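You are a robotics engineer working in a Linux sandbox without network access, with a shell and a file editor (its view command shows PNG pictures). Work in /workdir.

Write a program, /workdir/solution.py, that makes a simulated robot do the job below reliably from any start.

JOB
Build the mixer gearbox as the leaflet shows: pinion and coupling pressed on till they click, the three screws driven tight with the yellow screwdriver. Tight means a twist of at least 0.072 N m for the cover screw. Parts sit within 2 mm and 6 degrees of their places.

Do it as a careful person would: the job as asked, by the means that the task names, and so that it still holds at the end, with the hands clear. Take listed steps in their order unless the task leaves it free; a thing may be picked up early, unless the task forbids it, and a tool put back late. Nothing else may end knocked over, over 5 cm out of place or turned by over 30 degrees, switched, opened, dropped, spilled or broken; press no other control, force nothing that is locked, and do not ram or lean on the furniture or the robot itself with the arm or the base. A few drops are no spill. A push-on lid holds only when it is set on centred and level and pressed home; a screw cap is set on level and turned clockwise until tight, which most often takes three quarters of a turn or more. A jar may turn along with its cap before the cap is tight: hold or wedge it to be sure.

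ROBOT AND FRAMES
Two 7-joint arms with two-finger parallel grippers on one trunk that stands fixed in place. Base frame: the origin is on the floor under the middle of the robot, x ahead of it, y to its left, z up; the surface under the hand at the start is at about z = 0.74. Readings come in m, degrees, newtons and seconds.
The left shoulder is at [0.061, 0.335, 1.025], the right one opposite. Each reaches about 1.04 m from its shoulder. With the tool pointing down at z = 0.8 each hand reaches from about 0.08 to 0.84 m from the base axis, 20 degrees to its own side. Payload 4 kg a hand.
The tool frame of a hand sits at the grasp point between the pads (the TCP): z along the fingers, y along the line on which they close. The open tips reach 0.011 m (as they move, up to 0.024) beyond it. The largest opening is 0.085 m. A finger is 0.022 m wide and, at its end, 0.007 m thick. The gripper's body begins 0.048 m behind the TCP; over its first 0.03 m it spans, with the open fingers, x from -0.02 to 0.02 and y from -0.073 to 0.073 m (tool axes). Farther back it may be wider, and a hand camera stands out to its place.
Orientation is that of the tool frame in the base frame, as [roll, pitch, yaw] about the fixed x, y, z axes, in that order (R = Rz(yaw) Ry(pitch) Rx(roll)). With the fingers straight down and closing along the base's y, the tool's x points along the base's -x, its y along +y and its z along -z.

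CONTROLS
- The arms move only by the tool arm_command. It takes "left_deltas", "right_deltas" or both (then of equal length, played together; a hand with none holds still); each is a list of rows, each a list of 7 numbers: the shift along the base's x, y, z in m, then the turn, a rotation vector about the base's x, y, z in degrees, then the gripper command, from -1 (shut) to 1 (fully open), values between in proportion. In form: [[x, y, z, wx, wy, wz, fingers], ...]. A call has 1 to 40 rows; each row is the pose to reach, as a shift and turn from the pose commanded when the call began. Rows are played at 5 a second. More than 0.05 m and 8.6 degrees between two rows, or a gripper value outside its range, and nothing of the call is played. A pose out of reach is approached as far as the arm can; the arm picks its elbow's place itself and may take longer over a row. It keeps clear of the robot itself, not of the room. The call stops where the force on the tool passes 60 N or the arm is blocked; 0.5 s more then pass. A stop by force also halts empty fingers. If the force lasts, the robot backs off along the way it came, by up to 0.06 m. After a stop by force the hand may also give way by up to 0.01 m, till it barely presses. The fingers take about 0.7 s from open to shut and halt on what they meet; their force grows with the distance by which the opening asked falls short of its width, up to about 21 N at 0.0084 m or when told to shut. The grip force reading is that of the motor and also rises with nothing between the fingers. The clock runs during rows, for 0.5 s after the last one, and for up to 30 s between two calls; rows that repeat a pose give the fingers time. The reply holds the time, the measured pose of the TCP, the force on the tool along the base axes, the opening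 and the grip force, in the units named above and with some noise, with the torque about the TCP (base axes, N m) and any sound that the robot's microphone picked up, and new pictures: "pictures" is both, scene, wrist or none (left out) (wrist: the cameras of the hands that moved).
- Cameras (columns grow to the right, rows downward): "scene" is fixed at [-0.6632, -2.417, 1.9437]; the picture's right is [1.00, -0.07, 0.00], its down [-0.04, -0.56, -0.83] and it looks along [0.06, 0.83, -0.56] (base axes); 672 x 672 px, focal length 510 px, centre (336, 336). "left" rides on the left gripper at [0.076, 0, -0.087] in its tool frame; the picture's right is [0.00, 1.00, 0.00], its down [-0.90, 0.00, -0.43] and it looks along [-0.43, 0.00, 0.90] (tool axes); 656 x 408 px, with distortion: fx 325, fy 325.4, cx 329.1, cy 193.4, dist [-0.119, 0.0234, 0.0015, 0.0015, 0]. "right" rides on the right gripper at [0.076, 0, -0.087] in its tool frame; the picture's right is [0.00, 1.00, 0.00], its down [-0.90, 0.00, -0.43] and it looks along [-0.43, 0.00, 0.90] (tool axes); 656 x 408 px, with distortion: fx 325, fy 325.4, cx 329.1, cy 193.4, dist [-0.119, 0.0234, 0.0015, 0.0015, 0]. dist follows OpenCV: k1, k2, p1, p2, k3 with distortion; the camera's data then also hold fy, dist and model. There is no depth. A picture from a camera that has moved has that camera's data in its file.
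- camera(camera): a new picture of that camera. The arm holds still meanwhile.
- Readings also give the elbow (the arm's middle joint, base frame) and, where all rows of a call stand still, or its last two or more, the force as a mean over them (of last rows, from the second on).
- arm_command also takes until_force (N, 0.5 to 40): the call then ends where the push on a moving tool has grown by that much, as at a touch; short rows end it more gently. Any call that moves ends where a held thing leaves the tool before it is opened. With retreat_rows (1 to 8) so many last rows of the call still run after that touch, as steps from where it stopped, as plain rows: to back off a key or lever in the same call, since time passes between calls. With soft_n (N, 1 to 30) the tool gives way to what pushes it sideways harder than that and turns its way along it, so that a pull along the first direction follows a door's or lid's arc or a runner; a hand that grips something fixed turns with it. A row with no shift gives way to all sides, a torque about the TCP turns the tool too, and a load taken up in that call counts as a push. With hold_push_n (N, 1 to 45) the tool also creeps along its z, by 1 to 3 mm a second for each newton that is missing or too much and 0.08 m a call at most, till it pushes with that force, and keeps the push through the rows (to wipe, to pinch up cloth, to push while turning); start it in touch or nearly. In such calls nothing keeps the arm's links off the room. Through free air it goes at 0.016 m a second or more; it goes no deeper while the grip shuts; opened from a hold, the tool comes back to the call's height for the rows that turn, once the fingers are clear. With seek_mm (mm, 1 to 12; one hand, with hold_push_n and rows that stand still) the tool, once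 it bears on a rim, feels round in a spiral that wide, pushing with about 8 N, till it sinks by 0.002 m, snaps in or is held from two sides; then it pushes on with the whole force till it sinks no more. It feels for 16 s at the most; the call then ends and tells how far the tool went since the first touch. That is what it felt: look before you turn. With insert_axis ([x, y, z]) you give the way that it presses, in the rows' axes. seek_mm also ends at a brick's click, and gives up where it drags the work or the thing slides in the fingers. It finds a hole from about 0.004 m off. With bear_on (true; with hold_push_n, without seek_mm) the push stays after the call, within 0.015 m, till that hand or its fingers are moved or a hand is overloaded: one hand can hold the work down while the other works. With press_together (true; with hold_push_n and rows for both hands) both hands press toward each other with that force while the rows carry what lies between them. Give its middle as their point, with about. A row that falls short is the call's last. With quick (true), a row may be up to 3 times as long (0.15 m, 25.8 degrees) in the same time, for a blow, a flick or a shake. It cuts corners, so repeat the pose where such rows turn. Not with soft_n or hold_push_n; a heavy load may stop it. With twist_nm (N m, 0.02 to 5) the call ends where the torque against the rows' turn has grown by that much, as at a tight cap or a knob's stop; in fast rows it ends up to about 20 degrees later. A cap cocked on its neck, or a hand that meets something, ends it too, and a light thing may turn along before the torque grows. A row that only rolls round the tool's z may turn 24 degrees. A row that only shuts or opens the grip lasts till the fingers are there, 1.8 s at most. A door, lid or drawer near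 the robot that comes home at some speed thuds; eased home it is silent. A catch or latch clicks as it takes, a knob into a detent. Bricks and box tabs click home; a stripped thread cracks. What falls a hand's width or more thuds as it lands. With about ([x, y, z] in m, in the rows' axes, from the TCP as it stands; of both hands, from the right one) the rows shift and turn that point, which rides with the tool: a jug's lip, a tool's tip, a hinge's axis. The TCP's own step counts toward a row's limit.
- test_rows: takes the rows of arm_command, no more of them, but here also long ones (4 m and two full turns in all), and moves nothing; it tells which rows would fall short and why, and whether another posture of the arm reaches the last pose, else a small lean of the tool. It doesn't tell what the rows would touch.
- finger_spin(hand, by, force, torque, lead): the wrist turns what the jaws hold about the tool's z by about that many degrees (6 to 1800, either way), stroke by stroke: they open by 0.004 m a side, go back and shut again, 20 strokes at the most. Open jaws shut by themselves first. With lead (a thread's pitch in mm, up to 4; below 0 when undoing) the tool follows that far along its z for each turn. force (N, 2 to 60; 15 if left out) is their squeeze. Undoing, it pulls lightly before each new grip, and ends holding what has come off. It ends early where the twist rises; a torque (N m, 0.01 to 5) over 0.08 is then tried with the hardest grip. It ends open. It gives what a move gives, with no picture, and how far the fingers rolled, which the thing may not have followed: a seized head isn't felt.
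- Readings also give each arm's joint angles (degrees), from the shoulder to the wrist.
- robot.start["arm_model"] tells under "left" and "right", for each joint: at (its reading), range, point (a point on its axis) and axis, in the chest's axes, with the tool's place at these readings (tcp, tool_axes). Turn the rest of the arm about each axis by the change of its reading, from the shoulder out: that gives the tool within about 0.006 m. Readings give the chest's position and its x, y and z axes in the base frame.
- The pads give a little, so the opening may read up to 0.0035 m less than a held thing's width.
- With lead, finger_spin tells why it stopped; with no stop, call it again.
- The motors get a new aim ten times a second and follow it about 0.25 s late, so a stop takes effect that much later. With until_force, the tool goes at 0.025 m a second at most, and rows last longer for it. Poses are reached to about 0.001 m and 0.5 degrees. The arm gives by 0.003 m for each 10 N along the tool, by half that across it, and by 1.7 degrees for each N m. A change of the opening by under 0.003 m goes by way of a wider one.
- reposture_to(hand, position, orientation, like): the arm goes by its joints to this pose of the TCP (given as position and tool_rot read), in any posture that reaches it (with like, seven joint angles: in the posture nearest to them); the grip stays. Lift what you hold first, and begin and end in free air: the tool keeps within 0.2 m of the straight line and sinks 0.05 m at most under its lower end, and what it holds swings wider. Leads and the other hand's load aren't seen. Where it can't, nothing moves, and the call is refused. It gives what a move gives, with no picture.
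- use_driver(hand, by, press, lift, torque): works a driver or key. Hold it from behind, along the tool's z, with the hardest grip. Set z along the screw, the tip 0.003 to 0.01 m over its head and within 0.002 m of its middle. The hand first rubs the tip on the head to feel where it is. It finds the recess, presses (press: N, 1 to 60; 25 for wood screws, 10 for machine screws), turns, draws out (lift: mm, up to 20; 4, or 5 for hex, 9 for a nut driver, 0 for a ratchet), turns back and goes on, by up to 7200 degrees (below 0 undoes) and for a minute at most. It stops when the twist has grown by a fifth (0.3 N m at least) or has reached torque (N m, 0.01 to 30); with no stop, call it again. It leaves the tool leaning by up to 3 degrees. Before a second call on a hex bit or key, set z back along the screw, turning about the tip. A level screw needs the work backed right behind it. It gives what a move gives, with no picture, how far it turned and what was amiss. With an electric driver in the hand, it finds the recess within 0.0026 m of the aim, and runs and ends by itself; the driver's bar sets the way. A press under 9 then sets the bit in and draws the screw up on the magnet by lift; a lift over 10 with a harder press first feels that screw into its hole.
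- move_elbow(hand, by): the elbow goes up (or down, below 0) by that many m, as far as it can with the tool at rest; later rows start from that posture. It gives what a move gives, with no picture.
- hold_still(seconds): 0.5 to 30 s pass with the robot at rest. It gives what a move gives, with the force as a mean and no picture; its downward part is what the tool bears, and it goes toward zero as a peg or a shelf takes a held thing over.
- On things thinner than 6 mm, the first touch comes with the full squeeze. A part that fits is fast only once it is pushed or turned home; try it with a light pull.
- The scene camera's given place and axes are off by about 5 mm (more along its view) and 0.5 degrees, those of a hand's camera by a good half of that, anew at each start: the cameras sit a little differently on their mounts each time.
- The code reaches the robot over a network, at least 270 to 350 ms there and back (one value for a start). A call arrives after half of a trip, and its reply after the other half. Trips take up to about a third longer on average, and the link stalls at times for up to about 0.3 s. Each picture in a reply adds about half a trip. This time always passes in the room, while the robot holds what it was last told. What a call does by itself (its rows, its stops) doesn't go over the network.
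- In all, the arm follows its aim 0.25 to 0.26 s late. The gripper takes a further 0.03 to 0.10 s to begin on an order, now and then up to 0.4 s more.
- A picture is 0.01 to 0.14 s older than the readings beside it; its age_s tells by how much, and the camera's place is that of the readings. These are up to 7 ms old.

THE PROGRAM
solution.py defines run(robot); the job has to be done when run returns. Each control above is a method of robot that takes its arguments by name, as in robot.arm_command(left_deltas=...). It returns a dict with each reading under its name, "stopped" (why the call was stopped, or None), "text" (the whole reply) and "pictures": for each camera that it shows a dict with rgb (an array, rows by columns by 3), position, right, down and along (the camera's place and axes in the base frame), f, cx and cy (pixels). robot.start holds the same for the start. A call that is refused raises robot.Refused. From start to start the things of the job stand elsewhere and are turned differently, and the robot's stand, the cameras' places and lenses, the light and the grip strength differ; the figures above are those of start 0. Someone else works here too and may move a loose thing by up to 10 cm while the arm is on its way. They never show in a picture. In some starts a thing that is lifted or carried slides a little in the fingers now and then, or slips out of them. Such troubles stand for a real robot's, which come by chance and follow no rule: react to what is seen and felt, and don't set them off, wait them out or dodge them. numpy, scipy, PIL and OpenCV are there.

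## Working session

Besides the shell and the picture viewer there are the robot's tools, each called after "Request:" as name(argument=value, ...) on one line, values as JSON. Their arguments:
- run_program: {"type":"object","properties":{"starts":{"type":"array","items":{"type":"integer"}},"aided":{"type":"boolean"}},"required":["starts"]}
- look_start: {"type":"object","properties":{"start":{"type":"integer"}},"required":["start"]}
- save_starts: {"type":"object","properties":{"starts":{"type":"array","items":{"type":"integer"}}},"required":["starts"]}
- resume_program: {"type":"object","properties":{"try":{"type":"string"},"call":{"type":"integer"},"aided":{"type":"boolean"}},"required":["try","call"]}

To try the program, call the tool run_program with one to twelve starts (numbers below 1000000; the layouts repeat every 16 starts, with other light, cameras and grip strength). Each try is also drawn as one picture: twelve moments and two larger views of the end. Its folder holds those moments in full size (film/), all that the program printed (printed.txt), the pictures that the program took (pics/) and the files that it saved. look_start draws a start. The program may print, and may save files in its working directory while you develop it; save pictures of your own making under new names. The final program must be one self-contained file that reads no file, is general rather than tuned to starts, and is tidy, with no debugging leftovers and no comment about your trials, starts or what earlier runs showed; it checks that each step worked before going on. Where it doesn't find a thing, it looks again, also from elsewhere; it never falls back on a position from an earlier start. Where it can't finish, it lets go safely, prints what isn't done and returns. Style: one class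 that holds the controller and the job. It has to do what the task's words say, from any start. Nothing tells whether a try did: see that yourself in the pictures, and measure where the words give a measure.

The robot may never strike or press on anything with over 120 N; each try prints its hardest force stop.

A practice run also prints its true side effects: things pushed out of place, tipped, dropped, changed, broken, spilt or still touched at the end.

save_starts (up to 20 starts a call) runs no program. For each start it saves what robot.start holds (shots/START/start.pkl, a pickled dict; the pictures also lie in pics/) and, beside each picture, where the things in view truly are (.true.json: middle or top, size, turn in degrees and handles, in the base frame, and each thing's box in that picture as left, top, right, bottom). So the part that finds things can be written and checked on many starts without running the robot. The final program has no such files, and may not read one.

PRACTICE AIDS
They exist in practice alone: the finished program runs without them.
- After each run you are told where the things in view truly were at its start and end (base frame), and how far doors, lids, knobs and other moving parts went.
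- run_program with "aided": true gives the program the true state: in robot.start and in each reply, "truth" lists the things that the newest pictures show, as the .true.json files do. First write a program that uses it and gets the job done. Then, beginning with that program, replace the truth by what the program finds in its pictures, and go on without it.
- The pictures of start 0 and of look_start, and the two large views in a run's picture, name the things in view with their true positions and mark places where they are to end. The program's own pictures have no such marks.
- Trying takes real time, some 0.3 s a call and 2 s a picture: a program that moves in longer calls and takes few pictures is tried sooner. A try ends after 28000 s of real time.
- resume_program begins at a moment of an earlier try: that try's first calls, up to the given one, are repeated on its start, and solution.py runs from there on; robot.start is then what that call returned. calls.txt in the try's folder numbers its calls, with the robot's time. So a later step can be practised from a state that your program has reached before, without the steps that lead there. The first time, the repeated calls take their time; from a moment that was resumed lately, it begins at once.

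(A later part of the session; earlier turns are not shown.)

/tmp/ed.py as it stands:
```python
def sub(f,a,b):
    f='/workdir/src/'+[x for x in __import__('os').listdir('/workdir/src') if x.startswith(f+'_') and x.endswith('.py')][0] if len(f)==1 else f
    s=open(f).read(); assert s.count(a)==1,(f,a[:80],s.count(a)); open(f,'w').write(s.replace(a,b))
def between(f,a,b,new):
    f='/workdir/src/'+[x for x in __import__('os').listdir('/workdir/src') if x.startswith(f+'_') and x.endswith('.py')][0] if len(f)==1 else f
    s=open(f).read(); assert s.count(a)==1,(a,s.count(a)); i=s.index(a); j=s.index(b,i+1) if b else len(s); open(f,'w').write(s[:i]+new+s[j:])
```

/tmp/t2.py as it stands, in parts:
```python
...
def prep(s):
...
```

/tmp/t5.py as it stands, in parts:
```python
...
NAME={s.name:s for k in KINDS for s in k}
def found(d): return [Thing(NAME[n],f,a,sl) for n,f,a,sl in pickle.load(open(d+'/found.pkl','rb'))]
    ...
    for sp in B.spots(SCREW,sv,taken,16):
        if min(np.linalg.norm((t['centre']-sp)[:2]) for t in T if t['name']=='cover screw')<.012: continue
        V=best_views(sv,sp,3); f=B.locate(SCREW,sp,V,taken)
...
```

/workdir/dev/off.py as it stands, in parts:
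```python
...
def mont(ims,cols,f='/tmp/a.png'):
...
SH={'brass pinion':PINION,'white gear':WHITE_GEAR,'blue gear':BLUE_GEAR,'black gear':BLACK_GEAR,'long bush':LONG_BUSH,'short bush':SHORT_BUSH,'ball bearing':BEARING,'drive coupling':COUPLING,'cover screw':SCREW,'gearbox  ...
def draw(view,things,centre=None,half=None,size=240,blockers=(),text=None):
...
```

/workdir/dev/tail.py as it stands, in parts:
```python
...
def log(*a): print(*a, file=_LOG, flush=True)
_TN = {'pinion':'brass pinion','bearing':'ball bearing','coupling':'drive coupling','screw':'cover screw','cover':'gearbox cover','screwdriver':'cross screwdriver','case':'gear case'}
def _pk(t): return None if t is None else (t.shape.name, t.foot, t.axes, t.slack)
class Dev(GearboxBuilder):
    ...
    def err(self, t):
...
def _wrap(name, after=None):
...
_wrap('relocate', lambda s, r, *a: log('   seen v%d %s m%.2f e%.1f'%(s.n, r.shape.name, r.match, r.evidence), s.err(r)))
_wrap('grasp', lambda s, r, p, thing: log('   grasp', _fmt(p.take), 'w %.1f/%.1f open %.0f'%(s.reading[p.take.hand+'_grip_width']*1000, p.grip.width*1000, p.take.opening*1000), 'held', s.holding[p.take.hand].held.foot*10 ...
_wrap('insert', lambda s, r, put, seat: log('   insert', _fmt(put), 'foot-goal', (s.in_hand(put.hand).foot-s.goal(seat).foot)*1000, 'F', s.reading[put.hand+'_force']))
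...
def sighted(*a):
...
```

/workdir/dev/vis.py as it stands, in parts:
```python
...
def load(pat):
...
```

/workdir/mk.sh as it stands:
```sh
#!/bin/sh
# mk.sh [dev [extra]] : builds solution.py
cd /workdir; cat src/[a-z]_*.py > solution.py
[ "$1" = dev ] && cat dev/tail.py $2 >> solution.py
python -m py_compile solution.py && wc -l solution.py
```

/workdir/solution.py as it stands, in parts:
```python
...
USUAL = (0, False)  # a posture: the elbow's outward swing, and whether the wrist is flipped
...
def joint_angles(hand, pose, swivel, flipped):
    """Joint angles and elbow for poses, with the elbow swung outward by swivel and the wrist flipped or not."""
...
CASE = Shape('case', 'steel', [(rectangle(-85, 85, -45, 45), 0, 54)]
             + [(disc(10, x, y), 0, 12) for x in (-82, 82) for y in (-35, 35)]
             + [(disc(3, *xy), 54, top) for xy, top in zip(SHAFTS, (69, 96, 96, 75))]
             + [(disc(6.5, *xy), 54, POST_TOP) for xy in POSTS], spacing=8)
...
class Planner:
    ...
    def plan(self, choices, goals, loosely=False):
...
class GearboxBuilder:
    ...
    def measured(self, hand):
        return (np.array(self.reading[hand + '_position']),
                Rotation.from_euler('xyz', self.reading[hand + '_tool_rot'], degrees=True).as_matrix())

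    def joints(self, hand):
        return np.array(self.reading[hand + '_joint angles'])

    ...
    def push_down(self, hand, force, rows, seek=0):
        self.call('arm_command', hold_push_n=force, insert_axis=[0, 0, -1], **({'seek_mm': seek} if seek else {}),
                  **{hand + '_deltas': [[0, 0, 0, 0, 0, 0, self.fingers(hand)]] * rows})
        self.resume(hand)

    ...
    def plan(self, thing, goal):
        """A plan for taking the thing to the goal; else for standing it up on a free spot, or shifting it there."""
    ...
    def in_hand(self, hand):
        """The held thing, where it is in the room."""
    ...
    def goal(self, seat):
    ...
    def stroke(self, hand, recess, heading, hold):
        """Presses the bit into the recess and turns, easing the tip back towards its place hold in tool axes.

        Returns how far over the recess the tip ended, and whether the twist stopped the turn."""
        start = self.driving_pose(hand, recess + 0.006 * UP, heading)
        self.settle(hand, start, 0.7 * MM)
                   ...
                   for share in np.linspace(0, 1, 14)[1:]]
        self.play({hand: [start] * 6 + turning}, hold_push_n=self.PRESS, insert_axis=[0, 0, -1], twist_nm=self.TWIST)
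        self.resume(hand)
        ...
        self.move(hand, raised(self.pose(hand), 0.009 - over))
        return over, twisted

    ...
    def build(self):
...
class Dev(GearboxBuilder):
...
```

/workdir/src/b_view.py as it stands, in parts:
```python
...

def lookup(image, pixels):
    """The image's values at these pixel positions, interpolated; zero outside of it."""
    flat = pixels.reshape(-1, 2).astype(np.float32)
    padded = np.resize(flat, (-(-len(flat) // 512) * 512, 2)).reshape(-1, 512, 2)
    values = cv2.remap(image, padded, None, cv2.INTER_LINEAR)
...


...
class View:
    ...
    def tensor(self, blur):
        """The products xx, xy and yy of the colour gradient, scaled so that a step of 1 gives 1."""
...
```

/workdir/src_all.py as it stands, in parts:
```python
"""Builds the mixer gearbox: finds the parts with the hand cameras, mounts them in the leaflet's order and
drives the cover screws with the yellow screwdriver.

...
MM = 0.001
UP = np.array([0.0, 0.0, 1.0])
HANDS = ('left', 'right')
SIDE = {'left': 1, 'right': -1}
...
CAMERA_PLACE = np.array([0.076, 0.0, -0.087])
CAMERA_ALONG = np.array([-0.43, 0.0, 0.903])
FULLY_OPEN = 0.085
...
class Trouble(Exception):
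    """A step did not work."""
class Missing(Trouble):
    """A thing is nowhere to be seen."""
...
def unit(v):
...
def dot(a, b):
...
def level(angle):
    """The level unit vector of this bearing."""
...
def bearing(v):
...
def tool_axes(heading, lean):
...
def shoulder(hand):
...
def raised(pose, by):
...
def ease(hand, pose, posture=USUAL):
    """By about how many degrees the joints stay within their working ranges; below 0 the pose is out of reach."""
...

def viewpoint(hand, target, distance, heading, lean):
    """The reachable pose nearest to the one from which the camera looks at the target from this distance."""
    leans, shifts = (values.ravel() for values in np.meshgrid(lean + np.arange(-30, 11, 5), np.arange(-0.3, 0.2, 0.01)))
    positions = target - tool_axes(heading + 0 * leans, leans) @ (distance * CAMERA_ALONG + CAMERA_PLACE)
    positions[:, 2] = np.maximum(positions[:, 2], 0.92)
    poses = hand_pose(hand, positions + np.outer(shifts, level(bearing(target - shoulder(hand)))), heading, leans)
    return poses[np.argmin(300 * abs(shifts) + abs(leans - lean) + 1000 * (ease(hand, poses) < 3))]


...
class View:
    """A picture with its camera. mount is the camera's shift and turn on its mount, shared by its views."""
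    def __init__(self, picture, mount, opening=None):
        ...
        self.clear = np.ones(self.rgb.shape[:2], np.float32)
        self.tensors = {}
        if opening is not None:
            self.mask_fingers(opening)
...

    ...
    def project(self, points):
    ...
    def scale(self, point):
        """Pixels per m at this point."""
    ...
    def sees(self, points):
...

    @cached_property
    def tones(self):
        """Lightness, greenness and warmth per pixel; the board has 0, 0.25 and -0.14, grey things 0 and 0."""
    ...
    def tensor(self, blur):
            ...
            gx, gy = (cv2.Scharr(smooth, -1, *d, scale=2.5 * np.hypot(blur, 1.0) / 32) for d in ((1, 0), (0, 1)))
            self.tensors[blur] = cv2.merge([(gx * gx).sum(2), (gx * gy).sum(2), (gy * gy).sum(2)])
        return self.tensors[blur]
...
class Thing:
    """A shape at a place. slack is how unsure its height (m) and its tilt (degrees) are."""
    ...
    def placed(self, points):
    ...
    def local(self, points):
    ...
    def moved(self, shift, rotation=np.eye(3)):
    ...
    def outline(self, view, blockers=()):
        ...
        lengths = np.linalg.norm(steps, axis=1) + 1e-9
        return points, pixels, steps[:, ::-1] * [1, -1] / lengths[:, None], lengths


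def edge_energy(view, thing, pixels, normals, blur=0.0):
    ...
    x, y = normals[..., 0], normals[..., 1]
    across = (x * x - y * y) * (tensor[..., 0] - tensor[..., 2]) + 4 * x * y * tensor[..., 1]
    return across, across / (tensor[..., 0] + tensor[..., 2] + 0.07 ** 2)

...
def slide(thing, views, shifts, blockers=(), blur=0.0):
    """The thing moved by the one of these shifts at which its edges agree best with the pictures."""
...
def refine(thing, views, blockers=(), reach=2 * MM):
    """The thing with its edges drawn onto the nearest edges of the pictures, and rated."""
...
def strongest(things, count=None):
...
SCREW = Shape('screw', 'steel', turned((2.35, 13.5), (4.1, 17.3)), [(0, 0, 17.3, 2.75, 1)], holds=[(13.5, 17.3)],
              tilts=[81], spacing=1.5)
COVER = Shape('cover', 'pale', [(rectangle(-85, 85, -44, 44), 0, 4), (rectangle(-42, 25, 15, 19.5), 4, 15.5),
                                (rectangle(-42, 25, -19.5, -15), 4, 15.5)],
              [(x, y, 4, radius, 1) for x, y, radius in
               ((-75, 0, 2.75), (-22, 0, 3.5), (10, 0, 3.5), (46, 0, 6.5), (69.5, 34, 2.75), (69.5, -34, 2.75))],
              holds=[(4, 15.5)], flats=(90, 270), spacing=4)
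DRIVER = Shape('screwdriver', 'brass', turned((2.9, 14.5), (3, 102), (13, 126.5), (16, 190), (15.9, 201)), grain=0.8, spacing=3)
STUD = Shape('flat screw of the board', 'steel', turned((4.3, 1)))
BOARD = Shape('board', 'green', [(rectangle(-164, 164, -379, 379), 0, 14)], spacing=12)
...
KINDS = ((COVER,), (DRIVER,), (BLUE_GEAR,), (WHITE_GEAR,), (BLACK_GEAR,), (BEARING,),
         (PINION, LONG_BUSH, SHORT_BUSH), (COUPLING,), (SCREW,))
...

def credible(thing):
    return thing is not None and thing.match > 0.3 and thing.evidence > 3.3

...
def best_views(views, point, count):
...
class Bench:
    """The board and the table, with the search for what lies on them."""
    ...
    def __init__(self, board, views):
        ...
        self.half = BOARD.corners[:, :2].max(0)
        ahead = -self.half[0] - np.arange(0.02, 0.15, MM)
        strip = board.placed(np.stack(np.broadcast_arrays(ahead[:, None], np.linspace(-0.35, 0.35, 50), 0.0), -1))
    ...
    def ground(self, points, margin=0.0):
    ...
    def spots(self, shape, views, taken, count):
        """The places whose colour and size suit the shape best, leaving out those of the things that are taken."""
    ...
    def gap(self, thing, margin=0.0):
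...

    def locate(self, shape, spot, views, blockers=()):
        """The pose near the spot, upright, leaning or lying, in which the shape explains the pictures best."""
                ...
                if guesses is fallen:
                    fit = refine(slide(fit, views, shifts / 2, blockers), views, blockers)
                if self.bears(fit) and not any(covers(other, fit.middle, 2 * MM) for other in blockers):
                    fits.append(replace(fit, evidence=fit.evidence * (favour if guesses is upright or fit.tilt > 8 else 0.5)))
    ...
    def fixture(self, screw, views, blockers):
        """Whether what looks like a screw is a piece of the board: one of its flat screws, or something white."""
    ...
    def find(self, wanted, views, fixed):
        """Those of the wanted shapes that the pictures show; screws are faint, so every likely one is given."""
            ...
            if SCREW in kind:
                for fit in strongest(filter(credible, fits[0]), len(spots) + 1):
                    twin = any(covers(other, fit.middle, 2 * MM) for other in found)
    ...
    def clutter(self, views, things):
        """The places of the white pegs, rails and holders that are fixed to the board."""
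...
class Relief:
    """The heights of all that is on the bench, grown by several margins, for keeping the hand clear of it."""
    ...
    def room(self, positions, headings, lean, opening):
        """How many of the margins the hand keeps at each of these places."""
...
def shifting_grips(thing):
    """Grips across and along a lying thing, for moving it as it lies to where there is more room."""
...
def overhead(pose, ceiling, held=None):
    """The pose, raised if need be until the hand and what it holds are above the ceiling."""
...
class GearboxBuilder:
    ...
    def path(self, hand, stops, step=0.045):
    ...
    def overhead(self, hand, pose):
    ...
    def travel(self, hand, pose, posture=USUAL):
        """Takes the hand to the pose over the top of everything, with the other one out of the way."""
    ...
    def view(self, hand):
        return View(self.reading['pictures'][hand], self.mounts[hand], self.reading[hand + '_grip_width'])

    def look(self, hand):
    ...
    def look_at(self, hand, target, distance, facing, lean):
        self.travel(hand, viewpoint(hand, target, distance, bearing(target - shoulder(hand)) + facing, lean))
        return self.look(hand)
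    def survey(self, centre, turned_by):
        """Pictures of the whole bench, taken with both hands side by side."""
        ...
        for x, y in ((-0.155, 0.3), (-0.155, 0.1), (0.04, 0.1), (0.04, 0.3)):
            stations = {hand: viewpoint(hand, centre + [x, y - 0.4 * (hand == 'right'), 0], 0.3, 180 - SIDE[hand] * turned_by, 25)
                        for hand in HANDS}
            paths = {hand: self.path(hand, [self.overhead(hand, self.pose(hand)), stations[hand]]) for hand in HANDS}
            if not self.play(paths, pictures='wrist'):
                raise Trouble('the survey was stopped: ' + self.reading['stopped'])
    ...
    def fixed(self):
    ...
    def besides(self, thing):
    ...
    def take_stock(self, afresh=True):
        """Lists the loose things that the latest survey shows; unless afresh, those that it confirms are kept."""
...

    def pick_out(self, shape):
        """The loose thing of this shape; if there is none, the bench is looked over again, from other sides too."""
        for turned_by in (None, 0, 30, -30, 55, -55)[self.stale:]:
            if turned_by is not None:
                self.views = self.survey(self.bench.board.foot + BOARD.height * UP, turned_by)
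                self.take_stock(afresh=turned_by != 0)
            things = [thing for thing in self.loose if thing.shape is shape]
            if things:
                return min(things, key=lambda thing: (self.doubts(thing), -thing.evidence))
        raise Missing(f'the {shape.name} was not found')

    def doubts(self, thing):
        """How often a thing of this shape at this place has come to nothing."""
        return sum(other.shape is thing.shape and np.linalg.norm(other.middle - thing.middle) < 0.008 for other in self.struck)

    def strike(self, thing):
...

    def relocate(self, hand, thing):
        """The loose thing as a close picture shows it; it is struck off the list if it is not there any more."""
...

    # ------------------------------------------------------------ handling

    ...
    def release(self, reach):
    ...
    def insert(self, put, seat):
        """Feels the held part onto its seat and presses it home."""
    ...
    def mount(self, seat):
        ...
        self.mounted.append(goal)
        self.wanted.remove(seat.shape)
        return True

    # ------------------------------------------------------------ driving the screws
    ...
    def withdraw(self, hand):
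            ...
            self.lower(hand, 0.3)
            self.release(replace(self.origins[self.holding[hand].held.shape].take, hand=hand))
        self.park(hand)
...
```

```bash
cd /workdir && cat > /tmp/t9.py <<'E'
import sys; sys.path.insert(0,'/tmp')
from t5 import *
ims=[]
for s in (4,9,6):
    d,vs,sv,T,case,B=prep(s); F=found(d); rest=[f for f in F if f.shape is not SCREW]
    S=B.find(Counter([SCREW]),sv,[case]+rest); tr=[t for t in T if t['name']=='cover screw']
    for t in tr: print(s,t['centre'],t['tilt'],t['yaw'],'board local',B.board.local(t['centre'])*1000,'edge',B.table_edge)
    f=[f for f in S if f.tilt>1] or S[-1:]; f=f[0]; print(f.middle,f.axis,B.gap(f))
    c=min((np.array(t['centre']) for t in tr),key=lambda c:np.linalg.norm(c-f.middle))
    V=best_views(sv,f.middle,3)
    ims+=[draw(v,f,half=.03,size=260) for v in (V*3)[:3]]
    up=[refine(Thing(SCREW,np.array([*c[:2],z]),np.eye(3)),V) for z in (B.top,B.top-.014)]; print('upright',[(u.match,u.evidence) for u in up],[ (np.round((p-c)*1000)) for p in B.spots(SCREW,sv,[case]+rest,16) if np.linalg.norm((p-c)[:2])<.02])
    ims.append(draw(V[0],up[int(c[2]<.757)],half=.03,size=260))
    if s==4:
        R=Relief(B,[case]+rest,B.clutter(sv,[case]+rest+S))
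        for g in shifting_grips(f):
            p=g.foot-tool_axes(g.headings[0],0)@g.held.foot
            print(round(g.headings[0]),round(g.width*1e3,1),p*1000,[R.room(p[None],g.headings,0,g.width+o)[0] for o in (0,.006,.014)])
mont(ims,4)
E
python /tmp/t9.py
```

```text
4 [0.504, -0.146, 0.763] 0 178.0 board local [ -59.1911 -146.2764   23.0908] edge -0.20400000000000001
4 [0.39, -0.082, 0.743] 80 -84.0 board local [-173.2433  -82.3683    3.0947] edge -0.20400000000000001
4 [0.714, -0.152, 0.763] 0 91.0 board local [ 150.8134 -152.1189   23.0477] edge -0.20400000000000001
[ 0.3889 -0.0821  0.7417] [-0.986  -0.0635  0.1544] -0.001871770480154078
upright [(np.float64(0.076003066707962), np.float64(-0.30492400883324683)), (np.float64(0.12086225143170636), np.float64(0.3795452696178243))] [array([-5.,  0., 10.])]
-176 8.1 [388.8599 -82.1326 764.3747] [np.int64(0), np.int64(0), np.int64(0)]
-86 18.1 [388.7264 -82.1412 764.3158] [np.int64(0), np.int64(0), np.int64(0)]
4 8.1 [388.8599 -82.1326 764.3747] [np.int64(0), np.int64(0), np.int64(0)]
94 18.1 [388.7264 -82.1412 764.3158] [np.int64(0), np.int64(0), np.int64(0)]
-176 8.1 [384.8681 -82.3896 764.3747] [np.int64(0), np.int64(0), np.int64(0)]
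-86 18.1 [388.9834 -86.1329 764.3158] [np.int64(0), np.int64(0), np.int64(0)]
4 8.1 [392.8516 -81.8755 764.3747] [np.int64(0), np.int64(0), np.int64(0)]
94 18.1 [388.4693 -78.1494 764.3158] [np.int64(0), np.int64(0), np.int64(0)]
-176 8.1 [392.8516 -81.8755 764.3747] [np.int64(0), np.int64(0), np.int64(0)]
-86 18.1 [388.4693 -78.1494 764.3158] [np.int64(0), np.int64(0), np.int64(0)]
4 8.1 [384.8681 -82.3896 764.3747] [np.int64(0), np.int64(0), np.int64(0)]
94 18.1 [388.9834 -86.1329 764.3158] [np.int64(0), np.int64(0), np.int64(0)]
-176 8.1 [381.3754 -82.6146 764.3747] [np.int64(0), np.int64(0), np.int64(0)]
-86 18.1 [389.2084 -89.6257 764.3158] [np.int64(0), np.int64(0), np.int64(0)]
4 8.1 [396.3444 -81.6506 764.3747] [np.int64(0), np.int64(0), np.int64(0)]
94 18.1 [388.2444 -74.6567 764.3158] [np.int64(0), np.int64(0), np.int64(0)]
-176 8.1 [396.3444 -81.6506 764.3747] [np.int64(0), np.int64(0), np.int64(0)]
-86 18.1 [388.2444 -74.6567 764.3158] [np.int64(0), np.int64(0), np.int64(0)]
4 8.1 [381.3754 -82.6146 764.3747] [np.int64(0), np.int64(0), np.int64(0)]
94 18.1 [389.2084 -89.6257 764.3158] [np.int64(0), np.int64(0), np.int64(0)]
9 [0.411, -0.054, 0.763] 0 -65.0 board local [-104.3588  -54.7184   23.1169] edge -0.20400000000000001
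9 [0.387, -0.081, 0.763] 0 -45.0 board local [-128.374   -81.7049   23.1225] edge -0.20400000000000001
9 [0.347, -0.179, 0.749] 0 -145.0 board local [-168.433  -179.6819    9.13  ] edge -0.20400000000000001
[ 0.3483 -0.1847  0.7556] [-0.0632  0.9701  0.2344] 0.001811766351232702
upright [(np.float64(0.13114308308678058), np.float64(0.5533646815061827)), (np.float64(0.2921093903199246), np.float64(3.0112526895255463))] [array([0., 2., 4.])]
6 [0.496, -0.145, 0.749] 0 26.0 board local [-168.2297  -45.356     8.583 ] edge -0.20400000000000001
6 [0.539, -0.102, 0.763] 0 33.0 board local [-125.2386   -2.3486   22.5877] edge -0.20400000000000001
6 [0.701, -0.216, 0.763] 0 -162.0 board local [  36.7939 -116.3024   22.5081] edge -0.20400000000000001
[ 0.4965 -0.1442  0.7491] [0. 0. 1.] -0.0005000026147380376
upright [(np.float64(0.23894275481928232), np.float64(2.218260596613719)), (np.float64(0.32732101753716847), np.float64(3.5020073152753746))] [array([ 1., -5.,  4.])]
```

View /tmp/a.png

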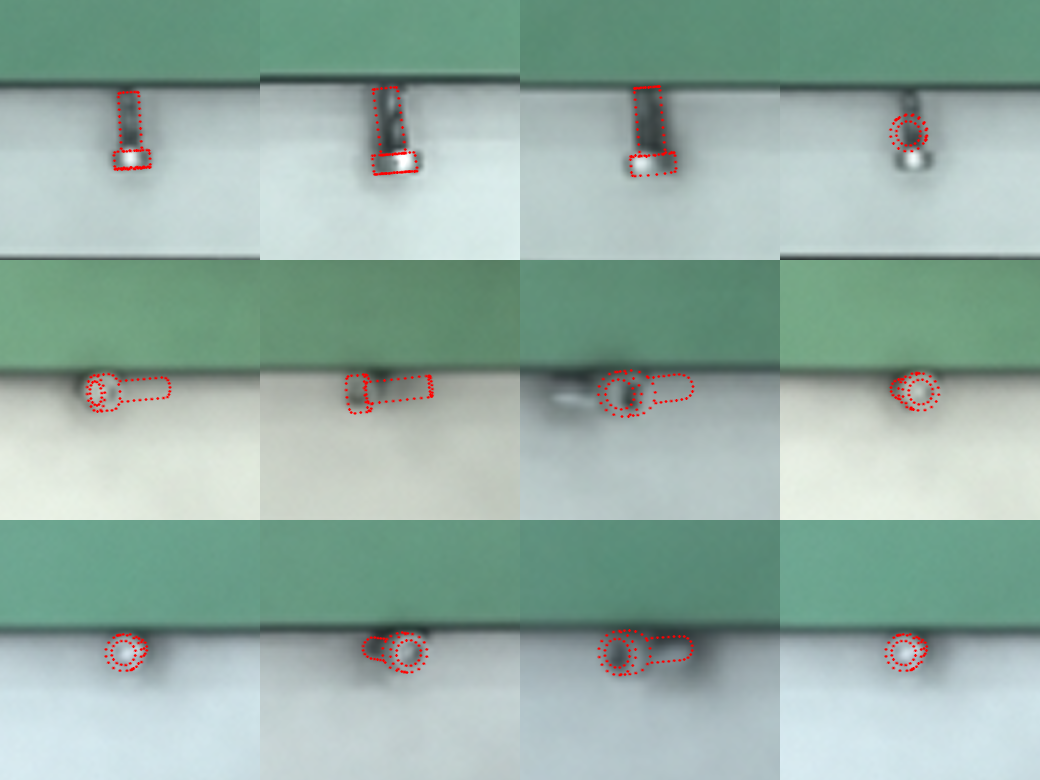

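```bash
cd /workdir && cat > /tmp/e2.py <<'E'
import sys; sys.path.insert(0,'/tmp')
from ed import *
sub('b',"        self.tensors = {}\n","        self.seams, self.tensors = np.zeros((*self.clear.shape, 2), np.float32), {}\n")
sub('b','''    @cached_property
    def tones''','''    def overlook(self, lines):
        """Has the edges along these lines in the room count for nothing."""
        self.tensors.clear()
        for start, end in lines:
            points = np.linspace(start, end, 80)
            pixels, seen = self.project(points), self.sees(points)
            for i in np.flatnonzero(seen[:-1] | seen[1:]):
                normal = unit(pixels[i + 1] - pixels[i])[::-1] * [1, -1]
                cv2.line(self.seams, *np.round(pixels[i:i + 2]).astype(int).tolist(), normal.tolist(),
                         round(2 * MM * self.scale(points[i])) + 3)
        return self

    @cached_property
    def tones''')
sub('b','''            self.tensors[blur] =''','''            nx, ny = self.seams[..., :1], self.seams[..., 1:]
            gx, gy = gx - nx * (gx * nx + gy * ny), gy - ny * (gx * nx + gy * ny)
            self.tensors[blur] =''')
sub('e','''        ahead = -self.half[0]''','''        corners = board.placed(BOARD.corners)
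        self.edges = list(zip(corners, np.roll(corners, 2, axis=0)))
        for view in views:
            view.overlook(self.edges)
        ahead = -self.half[0]''')
sub('e','''    def locate(self, shape, spot''','''    def grounded(self, thing, views, blockers):
        """The leaning or lying thing fitted anew so that it touches the ground."""
        for _ in range(2):
            gap = self.gap(thing, -3 * MM)
            if abs(gap) < 4 * MM:
                thing = refine(replace(thing.moved(-gap * UP), slack=(0.1 * MM, 2)), views, blockers, 1.5 * MM)
        return thing

    def locate(self, shape, spot''')
sub('e','''                    fit = refine(slide(fit, views, shifts / 2, blockers), views, blockers)
''','''                    fit = self.grounded(refine(slide(fit, views, shifts / 2, blockers), views, blockers), views, blockers)
''')
E
python /tmp/e2.py; cat /tmp/t2.py | head -30; cat > /tmp/t10.py <<'E'
import sys; sys.path.insert(0,'/tmp')
from t5 import *
TN={v.name:k for k,v in SH.items()}; TN['screwdriver']='cross screwdriver'
for s in map(int,sys.argv[1:]):
    d,vs,sv,T,case,B=prep(s); t0=time.time()
    F=B.find(Counter([q for k in KINDS for q in k]),sv,[case]); out=[]
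    for f in F:
        q=min((t for t in T if t['name']==TN[f.shape.name]),key=lambda t:np.linalg.norm(t['centre']-f.middle)); e=(f.middle-q['centre'])*1000
        if f.shape is SCREW or f.tilt>1 and f.shape is not DRIVER or f.shape is not DRIVER and np.linalg.norm(e)>2: out.append('%s t%.0f/%s e%.1f d%.1f dz%.1f|'%(f.shape.name[-9:],f.tilt,q['tilt'],f.evidence,np.hypot(*e[:2]),e[2]))
    print(s,len(F),*out,round(time.time()-t0),flush=True)
E
python /tmp/t10.py 4 6 7 9 0 1 & python /tmp/t10.py 8 10 12 2 3 5; wait
```

```text
import sys; sys.path.insert(0,'/workdir/dev')
from off import *
import time
def prep(s):
    d,x,m,vs=loadcal(s); sv=[v for v in vs if 'survey' in v.name]; T=things(d)
    case=Thing(CASE,x[:3]-.0925*UP,turn(UP,x[3]-90))
    board=refine(Thing(BOARD,case.foot-[.025,0,.014],np.eye(3)),sv,[case],4*MM); B=Bench(board,sv)
    return d,vs,sv,T,case,B
if __name__=='__main__':
  for s in map(int,sys.argv[1:]):
    d,vs,sv,T,case,B=prep(s); t0=time.time()
    def rep(sh,sp,r):
        c=[t for t in T if SH.get(t['name'],DRIVER if 'driver' in t['name'] else None) is not None and SH.get(t['name'],DRIVER).colour==sh.colour]
        out=[]
        for p,q in zip(sp,r):
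            e=min(np.linalg.norm((t['centre']-p)[:2]) for t in c)*1000
            out.append('%.0f*%.0f'%(-q*100,e) if e<14 else '%.0f(%d,%d)'%(-q*100,*((p-case.foot)[:2]*1000)))
        return sh.name[:5]+' '+' '.join(out)
    taken=[case]; L=[]
    sp,r=B.spots(COVER,sv,taken,2); L.append(rep(COVER,sp,r)); f=B.locate_cover(sp[0],best_views(sv,sp[0],3),[case]); L.append('m%.2f'%f.match); taken.append(f)
    sp,r=B.spots(Shape('','brass',turned((14,30))),sv,taken,1); f=B.locate_driver(sp[0],best_views(sv,sp[0],2),[case]); L.append('drv%.2f'%f.match); taken.append(f)
    for sh,n,k in((BLUE_GEAR,2,1),(WHITE_GEAR,2,1),(BLACK_GEAR,2,1),(BEARING,2,1),(LONG_BUSH,5,3),(COUPLING,3,1),(SCREW,8,0)):
        sp,r=B.spots(sh,sv,taken,n); L.append(rep(sh,sp,r))
        for p in sp[:k]:
            f=strongest(B.locate(q,p,best_views(sv,p,3),[case]) for q in ((PINION,LONG_BUSH,SHORT_BUSH) if k==3 else (sh,)))
            if f: taken.append(f)
    print(s,'|'.join(L[:7])+'\n   '+'|'.join(L[7:]),round(time.time()-t0),flush=True)
4 12 bearing t0/0 e8.6 d3.7 dz-0.0| coupling t88/90 e9.5 d2.4 dz1.0| screw t0/0 e6.3 d1.1 dz-0.4| screw t85/80 e4.1 d0.5 dz0.6| 56
8 12 hite gear t21/22 e8.3 d0.6 dz0.1| lack gear t51/51 e11.6 d0.8 dz1.1| screw t0/0 e6.2 d0.8 dz-0.2| screw t0/0 e5.7 d0.8 dz-0.2| 56
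6 12 cover t8/9 e24.0 d0.3 dz1.0| long bush t90/90 e5.4 d0.6 dz0.6| coupling t0/0 e11.2 d2.3 dz0.7| screw t0/0 e5.7 d0.2 dz0.1| screw t0/0 e5.7 d0.3 dz0.1| 51
10 13 cover t5/5 e29.0 d0.5 dz0.2| coupling t0/0 e13.4 d2.2 dz0.3| screw t0/0 e6.7 d0.9 dz-0.3| screw t0/0 e6.3 d0.9 dz-0.3| screw t0/0 e5.9 d0.8 dz-0.3| 56
7 13 blue gear t13/13 e14.2 d0.8 dz0.3| coupling t0/0 e12.8 d2.6 dz0.2| screw t0/0 e6.8 d0.6 dz-0.4| screw t0/0 e6.6 d0.3 dz-0.4| screw t0/0 e5.6 d1.0 dz-0.4| 58
12 13 cover t5/5 e26.8 d0.9 dz-0.9| coupling t0/0 e11.5 d2.4 dz0.7| screw t0/0 e4.8 d0.5 dz0.1| screw t0/0 e4.7 d0.4 dz0.1| screw t0/0 e4.5 d0.8 dz0.1| screw t83/0 e3.4 d83.6 dz-5.1| 57
2 13 hite gear t24/24 e10.5 d0.6 dz-0.0| coupling t0/0 e12.4 d3.3 dz0.3| screw t0/0 e6.5 d0.4 dz-0.3| screw t0/0 e6.3 d0.6 dz-0.3| screw t0/0 e3.7 d0.7 dz-0.3| 53
9 12 cover t8/8 e32.6 d1.1 dz0.1| hite gear t21/23 e9.3 d0.8 dz-0.0| coupling t0/0 e13.4 d3.2 dz0.2| screw t0/0 e6.7 d0.9 dz-0.4| screw t0/0 e6.0 d1.0 dz-0.4| 65
3 13 coupling t0/0 e14.0 d2.8 dz0.3| screw t0/0 e6.3 d1.3 dz-0.3| screw t0/0 e6.1 d1.0 dz-0.3| screw t0/0 e6.0 d1.0 dz-0.3| 56
0 12 cover t3/3 e33.7 d1.6 dz0.1| screw t0/0 e6.5 d0.8 dz-0.3| screw t0/0 e3.8 d1.1 dz-0.3| 64
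5 13 hite gear t41/40 e10.5 d0.9 dz0.9| coupling t88/90 e9.4 d1.2 dz1.1| screw t0/0 e6.3 d0.8 dz-0.2| screw t0/0 e5.5 d0.9 dz-0.2| screw t0/0 e5.1 d1.0 dz-0.2| 54
1 13 hort bush t94/90 e3.9 d1.2 dz0.5| screw t0/0 e6.8 d1.3 dz-0.3| screw t0/0 e6.3 d1.0 dz-0.3| screw t0/0 e5.7 d1.2 dz-0.3| 52
```

```bash
cd /workdir && cat > /tmp/e3.py <<'E'
import sys; sys.path.insert(0,'/tmp')
from ed import *
sub('b','''            nx, ny = self.seams[..., :1], self.seams[..., 1:]
            gx, gy = gx - nx * (gx * nx + gy * ny), gy - ny * (gx * nx + gy * ny)
''','')
sub('b',"        self.tensors.clear()\n","")
sub('b','''        return self

    @cached''','''
    def counts(self, pixels, normals):
        return abs(dot(lookup(self.seams, pixels), normals)) < 0.9

    @cached''')
sub('c','''        return points, pixels, steps[:, ::-1] * [1, -1] / lengths[:, None], lengths
''','''        normals = steps[:, ::-1] * [1, -1] / lengths[:, None]
        return points, pixels, normals, lengths * np.maximum(view.counts(pixels, normals), 0.3)
''')
sub('c',"    across = (x * x - y * y) * (tensor[..., 0] - tensor[..., 2]) + 4 * x * y * tensor[..., 1]\n","    across = ((x * x - y * y) * (tensor[..., 0] - tensor[..., 2]) + 4 * x * y * tensor[..., 1]) * view.counts(pixels, normals)\n")
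sub('e','''def credible(thing):
    return thing is not None and thing.match > 0.3 and thing.evidence > 3.3''','''def credible(thing, share=1.0):
    return thing is not None and thing.match > 0.3 * share and thing.evidence > 3.3 * share''')
sub('e',"for fit in strongest(filter(credible, fits[0]), len(spots) + 1):","for fit in strongest((fit for fit in fits[0] if credible(fit, 0.7)), len(spots) + 1):")
E
python /tmp/e3.py; sed -i 's/^def lookup(image, pixels):/&/' src/b_view.py; python - <<'E'
import re
s=open('/workdir/src/b_view.py').read()
s=s.replace('''    flat = pixels.reshape(-1, 2).astype(np.float32)
    padded = np.resize(flat, (-(-len(flat) // 512) * 512, 2))''','''    flat = pixels.reshape(-1, 2).astype(np.float32)
    padded = np.resize(flat, ((len(flat) // 512 + 1) * 512, 2))''')
open('/workdir/src/b_view.py','w').write(s)
E
cat > /tmp/t11.py <<'E'
import sys; sys.path.insert(0,'/tmp')
from t5 import *
for s in map(int,sys.argv[1:]):
    d,vs,sv,T,case,B=prep(s); F=found(d); t0=time.time()
    rest=[f for f in F if f.shape is not SCREW]
    S=B.find(Counter([SCREW]),sv,[case]+rest); tr=[np.array(t['centre']) for t in T if t['name']=='cover screw']
    print(s,' '.join('t%.0f m%.2f e%.1f d%.1f|'%(f.tilt,f.match,f.evidence,1000*min(np.linalg.norm(f.middle-c) for c in tr))+(str(np.round(B.board.local(f.middle)[:2]*1e3)) if min(np.linalg.norm(f.middle-c) for c in tr)>.01 else '') for f in S),round(time.time()-t0),flush=True)
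E
python /tmp/t11.py 4 6 7 9 0 1 & python /tmp/t11.py 8 10 12 2 3 5; wait
```

```text
4 t0 m0.47 e6.3 d1.2| t0 m0.39 e4.9 d1.6| t79 m0.36 e4.0 d1.5| 22
8 t0 m0.51 e6.8 d0.8| t0 m0.43 e5.7 d0.8| t0 m0.35 e4.1 d0.6| t76 m0.37 e3.2 d144.4|[   4. -157.] t88 m0.29 e2.9 d225.0|[  17. -270.] 25
6 t0 m0.46 e5.7 d0.2| t0 m0.44 e5.7 d0.3| t0 m0.28 e2.8 d1.3| 23
10 t0 m0.50 e6.7 d0.9| t0 m0.50 e6.3 d1.0| t0 m0.47 e5.9 d0.9| t98 m0.25 e2.6 d150.1|[ -29. -249.] t73 m0.28 e2.3 d120.6|[ -2. 105.] 25
7 t0 m0.50 e6.8 d0.7| t0 m0.50 e6.6 d0.5| t0 m0.44 e5.6 d1.0| 22
12 t0 m0.38 e4.8 d0.5| t0 m0.37 e4.7 d0.4| t0 m0.37 e4.5 d0.8| 22
9 t0 m0.50 e6.7 d1.0| t0 m0.45 e6.0 d1.1| t0 m0.26 e2.6 d1.7| 22
2 t0 m0.49 e6.5 d0.5| t0 m0.48 e6.3 d0.6| t0 m0.38 e4.7 d0.7| t93 m0.32 e2.7 d225.0|[  49. -257.] 22
0 t0 m0.49 e6.5 d0.8| t0 m0.40 e5.2 d1.0| t0 m0.37 e4.6 d1.5| 22
3 t0 m0.48 e6.4 d1.0| t0 m0.48 e6.4 d1.0| t0 m0.46 e6.3 d1.3| 23
1 t0 m0.51 e6.8 d1.3| t0 m0.47 e6.3 d1.0| t0 m0.43 e5.7 d1.3| 21
5 t0 m0.47 e6.3 d0.8| t0 m0.48 e5.5 d0.9| t0 m0.41 e5.2 d1.0| t84 m0.31 e3.0 d102.1|[  90. -185.] 22
```

```bash
cd /workdir && cat > /tmp/e4.py <<'E'
import sys; sys.path.insert(0,'/tmp')
from ed import *
sub('a','def viewpoint(hand, target, distance, heading, lean):','def viewpoint(hand, target, distance, facing, lean, floor=0.92):')
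sub('a','''    leans, shifts = (values''','''    radial = bearing(target - shoulder(hand))
    leans, shifts = (values''')
sub('a','tool_axes(heading + 0 * leans, leans)','tool_axes(radial + facing + 0 * leans, leans)')
sub('a','np.maximum(positions[:, 2], 0.92)','np.maximum(positions[:, 2], floor)')
sub('a','np.outer(shifts, level(bearing(target - shoulder(hand)))), heading, leans)','np.outer(shifts, level(radial)), radial + facing, leans)')
sub('g','''        return View(self.reading['pictures'][hand], self.mounts[hand], self.reading[hand + '_grip_width'])''','''        view = View(self.reading['pictures'][hand], self.mounts[hand], self.reading[hand + '_grip_width'])
        view.overlook(self.bench.edges if self.bench else ())
        return view''')
sub('g','viewpoint(hand, target, distance, bearing(target - shoulder(hand)) + facing, lean)','viewpoint(hand, target, distance, facing, lean)')
sub('g','''            stations = {hand: viewpoint(hand, centre + [x, y - 0.4 * (hand == 'right'), 0], 0.3, 180 - SIDE[hand] * turned_by, 25)
                        for hand in HANDS}
            paths = {hand: self.path(hand, [self.overhead(hand, self.pose(hand)), stations[hand]]) for hand in HANDS}
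''','''            paths = {}
            for hand, target in zip(HANDS, (centre + [x, y, 0], centre + [x, y - 0.4, 0])):
                facing = 180 - SIDE[hand] * turned_by - bearing(target - shoulder(hand))
                paths[hand] = self.path(hand, [self.overhead(hand, self.pose(hand)), viewpoint(hand, target, 0.3, facing, 25)])
''')
between('g','    def pick_out(','    def doubts(','''    def pick_out(self, shape):
        """A loose thing of this shape; if there is none, the bench is looked over again, from other sides too."""
        for turned_by in (None, 0, 30, -30, 55, -55)[self.stale:]:
            if turned_by is not None:
                self.views = self.survey(self.bench.board.foot + BOARD.height * UP, turned_by)
                self.take_stock(afresh=turned_by != 0)
            things = [thing for thing in self.loose if thing.shape is shape and (credible(thing) or self.doubts(thing) < 2)]
            for thing in sorted(things, key=lambda thing: (not credible(thing), self.doubts(thing), -thing.evidence)):
                plain = shape in (COVER, DRIVER) or thing.tilt < 1 and credible(thing, 1.25)
                found = thing if plain else self.study(thing)
                if found:
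                    return found
        raise Missing(f'the {shape.name} was not found')

''')
between('g','    def relocate(','    # ------------------------------------------------------------ handling','''    def relist(self, thing, fit):
        self.loose[self.loose.index(thing)] = fit
        return fit

    def study(self, thing):
        """The loose thing as close pictures from three sides show it; if they don't, it is struck off the list."""
        hand = min(HANDS, key=lambda hand: np.linalg.norm(thing.middle - shoulder(hand)))
        relief, lifts, views = Relief(self.bench, self.fixed() + self.loose, self.clutter), np.arange(0, 0.25, 0.01), []
        self.opening[hand] = FULLY_OPEN
        for facing, lean in ((100, 0), (180, 20), (260, 0)):
            pose = viewpoint(hand, thing.middle, 0.15 + 2 * thing.shape.extent, facing, lean, floor=0)
            room = relief.room(raised(pose, lifts - 0.01)[:, :3], pose[3] + 0 * lifts, pose[4], FULLY_OPEN)
            self.travel(hand, raised(pose, lifts[room.argmax()]))
            views.append(self.look(hand))
        fit = self.bench.locate(thing.shape, thing.middle, views, self.besides(thing))
        if credible(fit, 0.9) and not (thing.shape is SCREW and self.bench.fixture(fit, views, self.besides(thing))):
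            return self.relist(thing, fit)
        self.strike(thing)
        return None

    def relocate(self, hand, thing):
        """The loose thing as the hand sees it from where it is, or else as a study finds it."""
        guess = thing if thing.shape is COVER else replace(thing, slack=Thing.slack)
        fit = sighted(guess, self.look(hand), 6 * MM, self.besides(thing))
        fit = self.relist(thing, replace(fit, slack=thing.slack)) if credible(fit) else self.study(thing)
        if not fit:
            raise Trouble(f'the {thing.shape.name} is not where it was seen')
        return fit

''')
sub('g','''        self.wanted.remove(seat.shape)
''','''        self.wanted.remove(seat.shape)
        self.loose = [thing for thing in self.loose if thing.shape in self.wanted]
''')
sub('g',"self.release(replace(self.origins[self.holding[hand].held.shape].take, hand=hand))","self.release(self.origins[self.holding[hand].held.shape].take)")
s=open('/workdir/dev/tail.py').read()
s=s.replace("_wrap('grasp',","""_wrap('study', lambda s, r, t: log('   studied v%d %s at'%(s.n, t.shape.name), (t.middle-s.case.foot)[:2]*1000, 'was e%.1f t%.0f:'%(t.evidence, t.tilt), _loc[0] and 'm%.2f e%.1f '%(_loc[0].match, _loc[0].evidence) + s.err(_loc[0]), '' if r else 'REJECTED'))
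_loc = [None]; _locate = Bench.locate
def _l(s, shape, *a):
    r = _locate(s, shape, *a)
    if shape is not STUD: _loc[0] = r
    return r
Bench.locate = _l
_wrap('grasp',""")
open('/workdir/dev/tail.py','w').write(s)
E
python /tmp/e4.py && ./mk.sh dev && python /tmp/t8.py 4 9 && python - <<'E'
import sys; sys.path.insert(0,'/workdir/dev')
from off import *
np.set_printoptions(precision=2)
for t in ([.347,-.179,.749],[.81,-.15,.763],[.5,0,.76],[.81,0.,.76],[.3,0,.745]):
    t=np.array(t); h=min(HANDS,key=lambda h:np.linalg.norm(t-shoulder(h)))
    for f,l in ((100,0),(180,20),(260,0)):
        p=viewpoint(h,t,.17,f,l,0); A=tool_axes(*p[3:]); cam=p[:3]+A@CAMERA_PLACE; d=t-cam
        print(t,h,p,'dist %.3f off %.0f ease %.0f'%(np.linalg.norm(d),np.degrees(np.arccos(unit(d)@A@CAMERA_ALONG)),ease(h,p)))
E
```

```text
1772 solution.py
4 t0 e6.3 d1.2| t0 e4.9 d1.6| t79 e4.0 d1.5| 18
    screwdriver r70/56(0, True) o47 r70/56(0, True) o47  w33.0 c1.1 1
    screwdriver l142/56(0, True) o47 l142/56(0, True) o47  w33.0 c1.5 1
    coupling r292/-20 o42 r104/65 o40  w27.5 c6.2 3
    screw l56/0 o22 l94/79 o20 direct w8.1 c4.8 2
9 t0 e6.7 d1.0| t0 e6.0 d1.1| t0 e2.6 d1.7| 20
    screwdriver r68/56(0, True) o47 r68/56(0, True) o47  w33.0 c1.8 1
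    screwdriver l146/56(0, True) o47 l146/56(0, True) o47  w33.0 c2.0 1
[ 0.35 -0.18  0.75] right [  0.35  -0.18   0.82 128.53   0.  ] dist 0.170 off nan ease 17
[ 0.35 -0.18  0.75] right [  0.34  -0.18   0.82 208.53   5.  ] dist 0.170 off nan ease 8
[ 0.35 -0.18  0.75] right [  0.35  -0.18   0.82 288.53   0.  ] dist 0.170 off nan ease 17
[ 0.81 -0.15  0.76] right [  0.74  -0.16   0.83 113.86   0.  ] dist 0.179 off 23 ease 10
[ 0.81 -0.15  0.76] right [  0.79  -0.16   0.82 193.86  20.  ] dist 0.170 off nan ease 35
[ 0.81 -0.15  0.76] right [  0.74  -0.17   0.83 273.86   0.  ] dist 0.179 off 23 ease 10
[0.5  0.   0.76] left [ 0.5   0.    0.83 62.72  0.  ] dist 0.170 off nan ease 44
[0.5  0.   0.76] left [  0.48   0.02   0.82 142.72  20.  ] dist 0.170 off nan ease 5
[0.5  0.   0.76] left [  0.5   -0.     0.83 222.72   0.  ] dist 0.170 off nan ease 44
[0.81 0.   0.76] left [ 0.71  0.05  0.83 75.93  0.  ] dist 0.195 off 34 ease 4
[0.81 0.   0.76] left [  0.79   0.01   0.82 155.93  20.  ] dist 0.170 off nan ease 18
[0.81 0.   0.76] left [  0.71   0.04   0.83 235.93   0.  ] dist 0.195 off 34 ease 4
[0.3  0.   0.74] left [ 0.3   0.    0.81 45.62  0.  ] dist 0.170 off nan ease 16
[0.3  0.   0.74] left [  0.29   0.01   0.81 125.62  10.  ] dist 0.170 off nan ease 5
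[0.3  0.   0.74] left [  0.3   -0.     0.81 205.62   0.  ] dist 0.170 off nan ease 14<stdin>:8: RuntimeWarning: invalid value encountered in arccos
```

```bash
cd /workdir && cat > dev/mock.py <<'E'
"""Kinematic dry run to catch slips in the code paths (no physics, pictures are canned)."""
import sys; sys.path.insert(0,'/tmp'); sys.path.insert(0,'/workdir/dev')
import os,pickle,random,numpy as np
os.makedirs('/tmp/mock',exist_ok=True); os.chdir('/tmp/mock')
import t5; s=int(sys.argv[1]); d,vs,sv,T,case0,B0=t5.prep(s); F0=t5.found(d)
exec(open('/workdir/solution.py').read())
pickle.dump=lambda *a:None; _dump=None
start=pickle.load(open(f'/workdir/shots/{s}/start.pkl','rb')); NAME={q.name:q for k in KINDS for q in k}
class Robot:
    class Refused(Exception): pass
    def __init__(s): s.start=start; s.r=dict(start); s.job=None; s.n=0
    def put(s,h,p,A,posture=USUAL):
        s.r[h+'_position']=list(p); s.r[h+'_tool_rot']=list(Rotation.from_matrix(A).as_euler('xyz',degrees=True))
        hd=bearing(A[:,1])-90; pose=np.array([*p,hd,np.degrees(np.arctan2(-A[:,2]@level(hd),-A[2,2]))]); q,e=joint_angles(h,pose,*posture)
        s.r[h+'_joint angles']=list(q); s.r[h+'_elbow']=e
    def out(s,**k): s.r.update(stopped=None,text='snap'); s.r.update(k); return s.r
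    def arm_command(s,**k):
        stop=None
        for h in HANDS:
            if h+'_deltas' in k:
                R=np.array(k[h+'_deltas']); assert len(R)<=40; D=np.diff(np.vstack([np.zeros(7),R]),axis=0)
                Q=Rotation.from_rotvec(np.vstack([np.zeros(3),R[:,3:6]]),degrees=True)
                assert np.linalg.norm(D[:,:3],axis=1).max()<=.05 and np.degrees((Q[1:]*Q[:-1].inv()).magnitude()).max()<8.6 and abs(R[:,6]).max()<=1,R
                p,A=s.job.measured(h); p=p+R[-1,:3]; A=Q[-1].as_matrix()@A
                if 'hold_push_n' in k:
                    if 'twist_nm' in k: p[2]-=.0062; s.n+=1; stop='the torque grew' if s.n%26>22 else None
                    elif s.job.holding[h].held.shape is DRIVER: p[2]-=.012
                    else: p[2]-=.06
                s.put(h,p,A,s.job.posture[h]); s.r[h+'_grip_width']=(R[-1,6]+1)*.0425 or s.width*(random.random()>.04)
        return s.out(stopped=stop)
    def camera(s,camera): return s.out()
    def move_elbow(s,**k): return s.out()
    def reposture_to(s,hand,position,orientation,like):
        if random.random()<.2: raise s.Refused('no')
        s.put(hand,position,Rotation.from_euler('xyz',orientation,degrees=True).as_matrix(),(15,like[5]<0)); return s.out()
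robot=Robot(); job=robot.job=Dev(robot)
mk=lambda t:Thing(NAME[t.shape.name],t.foot,t.axes,t.slack,.6,9)
def fb(): job.case=Thing(CASE,case0.foot,case0.axes); job.views=[job.view('left')]; job.bench=Bench(Thing(BOARD,B0.board.foot,B0.board.axes),[]); job.bench.table_edge=-.2
job.find_bench=fb
world=[mk(t) for t in F0]
Bench.find=lambda b,w,v,f:[replace(t) for t in world if t.shape in w]; Bench.clutter=lambda *a:np.zeros((0,3)); Bench.fixture=lambda *a:False
Bench.locate=lambda b,sh,spot,*a:replace(min((t for t in world if t.shape is sh),key=lambda t:np.linalg.norm(t.middle-spot)))
rated=lambda t,*a:replace(t,match=0)
_sighted=lambda t,*a:replace(t,match=.6 if random.random()>.1 else 0,evidence=9); find_bit=lambda v,near,r:near
_v=Dev.view
def view(j,h):
    p,A=j.measured(h); pic=dict(start['pictures'][h]); pic.update(position=p+A@CAMERA_PLACE,right=A[:,1],along=A@unit(CAMERA_ALONG),down=np.cross(A@unit(CAMERA_ALONG),A[:,1]))
    j.reading['pictures']={h:pic}; return _v(j,h)
Dev.view=view
_gr=Dev.grasp; _sd=Dev.set_down
def grasp(j,plan,thing): robot.width=plan.grip.width; j.last=min((t for t in world if t.shape is thing.shape),key=lambda t:np.linalg.norm(t.middle-thing.middle)); _gr(j,plan,thing)
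def sd(j,put):
    t=j.in_hand(put.hand); _sd(j,put)
    if put is j.origins[t.shape].put and t.shape is not DRIVER: j.last.foot=j.origins[t.shape].goal.foot; j.last.axes=np.eye(3)
_in=Dev.inspect
def ins(j,*a): _in(j,*a); world.remove(j.last)
Dev.grasp=grasp; Dev.set_down=sd; Dev.inspect=ins
job.build()
E
timeout 550 python dev/mock.py 4 2>&1 | tail -20; grep -vE "^     #|  S v" /tmp/mock/log.txt | cut -c1-150 | tail -40; grep "  S v" /tmp/mock/log.txt | head -4
```

```text
Traceback (most recent call last):
  File "/workdir/dev/mock.py", line 58, in <module>
    job.build()
    ~~~~~~~~~^^
  File "<string>", line 1681, in build
  File "<string>", line 1662, in persist
  File "<string>", line 1642, in prepare
  File "/workdir/dev/mock.py", line 38, in fb
    def fb(): job.case=Thing(CASE,case0.foot,case0.axes); job.views=[job.view('left')]; job.bench=Bench(Thing(BOARD,B0.board.foot,B0.board.axes),[]); job.bench.table_edge=-.2
                                                                                                  ~~~~~^^^^^^^^^^^^^^^^^^^^^^^^^^^^^^^^^^^^^^^^^^^^^
  File "<string>", line 673, in __init__
AttributeError: 'int' object has no attribute 'sum'
```

```bash
cd /workdir && sed -i 's/B0.board.axes),\[\]); job.bench.table_edge/B0.board.axes),job.views); job.bench.table_edge/' dev/mock.py; timeout 550 python dev/mock.py 4 2>&1 | tail -20; grep -vE "^     #|  S v" /tmp/mock/log.txt | cut -c1-150 | tail -32; grep "  S v" /tmp/mock/log.txt | head -3
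```

```text
Trouble: there is no way to grip the screw.
Trouble: there is no way to grip the screw.
Trouble: there is no way to grip the screw.
Trouble: there is no way to grip the screw.
Trouble: there is no way to grip the screw.
Trouble: there is no way to grip the screw.
Trouble: there is no way to grip the screw.
Trouble: there is no way to grip the screw.
Trouble: there is no way to grip the screw.
Trouble: there is no way to grip the screw.
Trouble: there is no way to grip the screw.
Not done: mounting the screw, driving the screws tight, mounting the coupling.
   insert r256/88 foot-goal [  0.   -0.  -49.5] F [0.7, -0.1, 0.4]
   inspect v40 m0.60 ? | case ?
MOUNTED screw t0 rt50 #224
   studied v43 screw at [-200.1  -82.4] was e9.0 t81: None 
  !! fetch #233 v43: there is no way to grip the screw
stock river(-130,-265)t86_9 pling(-224,50)t88_9 screw(-200,-82)t81_9
   studied v54 screw at [-200.1  -82.4] was e9.0 t81: None 
  !! fetch #249 v54: there is no way to grip the screw
stock river(-130,-265)t86_9 pling(-224,50)t88_9 screw(-200,-82)t81_9
   studied v65 screw at [-200.1  -82.4] was e9.0 t81: None 
  !! fetch #265 v65: there is no way to grip the screw
stock river(-130,-265)t86_9 pling(-224,50)t88_9 screw(-200,-82)t81_9
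   studied v76 screw at [-200.1  -82.4] was e9.0 t81: None 
  !! fetch #281 v76: there is no way to grip the screw
stock river(-130,-265)t86_9 pling(-224,50)t88_9 screw(-200,-82)t81_9
   studied v87 screw at [-200.1  -82.4] was e9.0 t81: None 
  !! fetch #297 v87: there is no way to grip the screw
stock river(-130,-265)t86_9 pling(-224,50)t88_9 screw(-200,-82)t81_9
   studied v98 screw at [-200.1  -82.4] was e9.0 t81: None 
  !! fetch #313 v98: there is no way to grip the screw
stock river(-130,-265)t86_9 pling(-224,50)t88_9 screw(-200,-82)t81_9
   studied v109 screw at [-200.1  -82.4] was e9.0 t81: None 
  !! fetch #329 v109: there is no way to grip the screw
stock river(-130,-265)t86_9 pling(-224,50)t88_9 screw(-200,-82)t81_9
   studied v120 screw at [-200.1  -82.4] was e9.0 t81: None 
  !! fetch #345 v120: there is no way to grip the screw
stock river(-130,-265)t86_9 pling(-224,50)t88_9 screw(-200,-82)t81_9
   studied v131 screw at [-200.1  -82.4] was e9.0 t81: None 
  !! fetch #361 v131: there is no way to grip the screw
stock river(-130,-265)t86_9 pling(-224,50)t88_9 screw(-200,-82)t81_9
   studied v142 screw at [-200.1  -82.4] was e9.0 t81: None 
  !! fetch #377 v142: there is no way to grip the screw
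```

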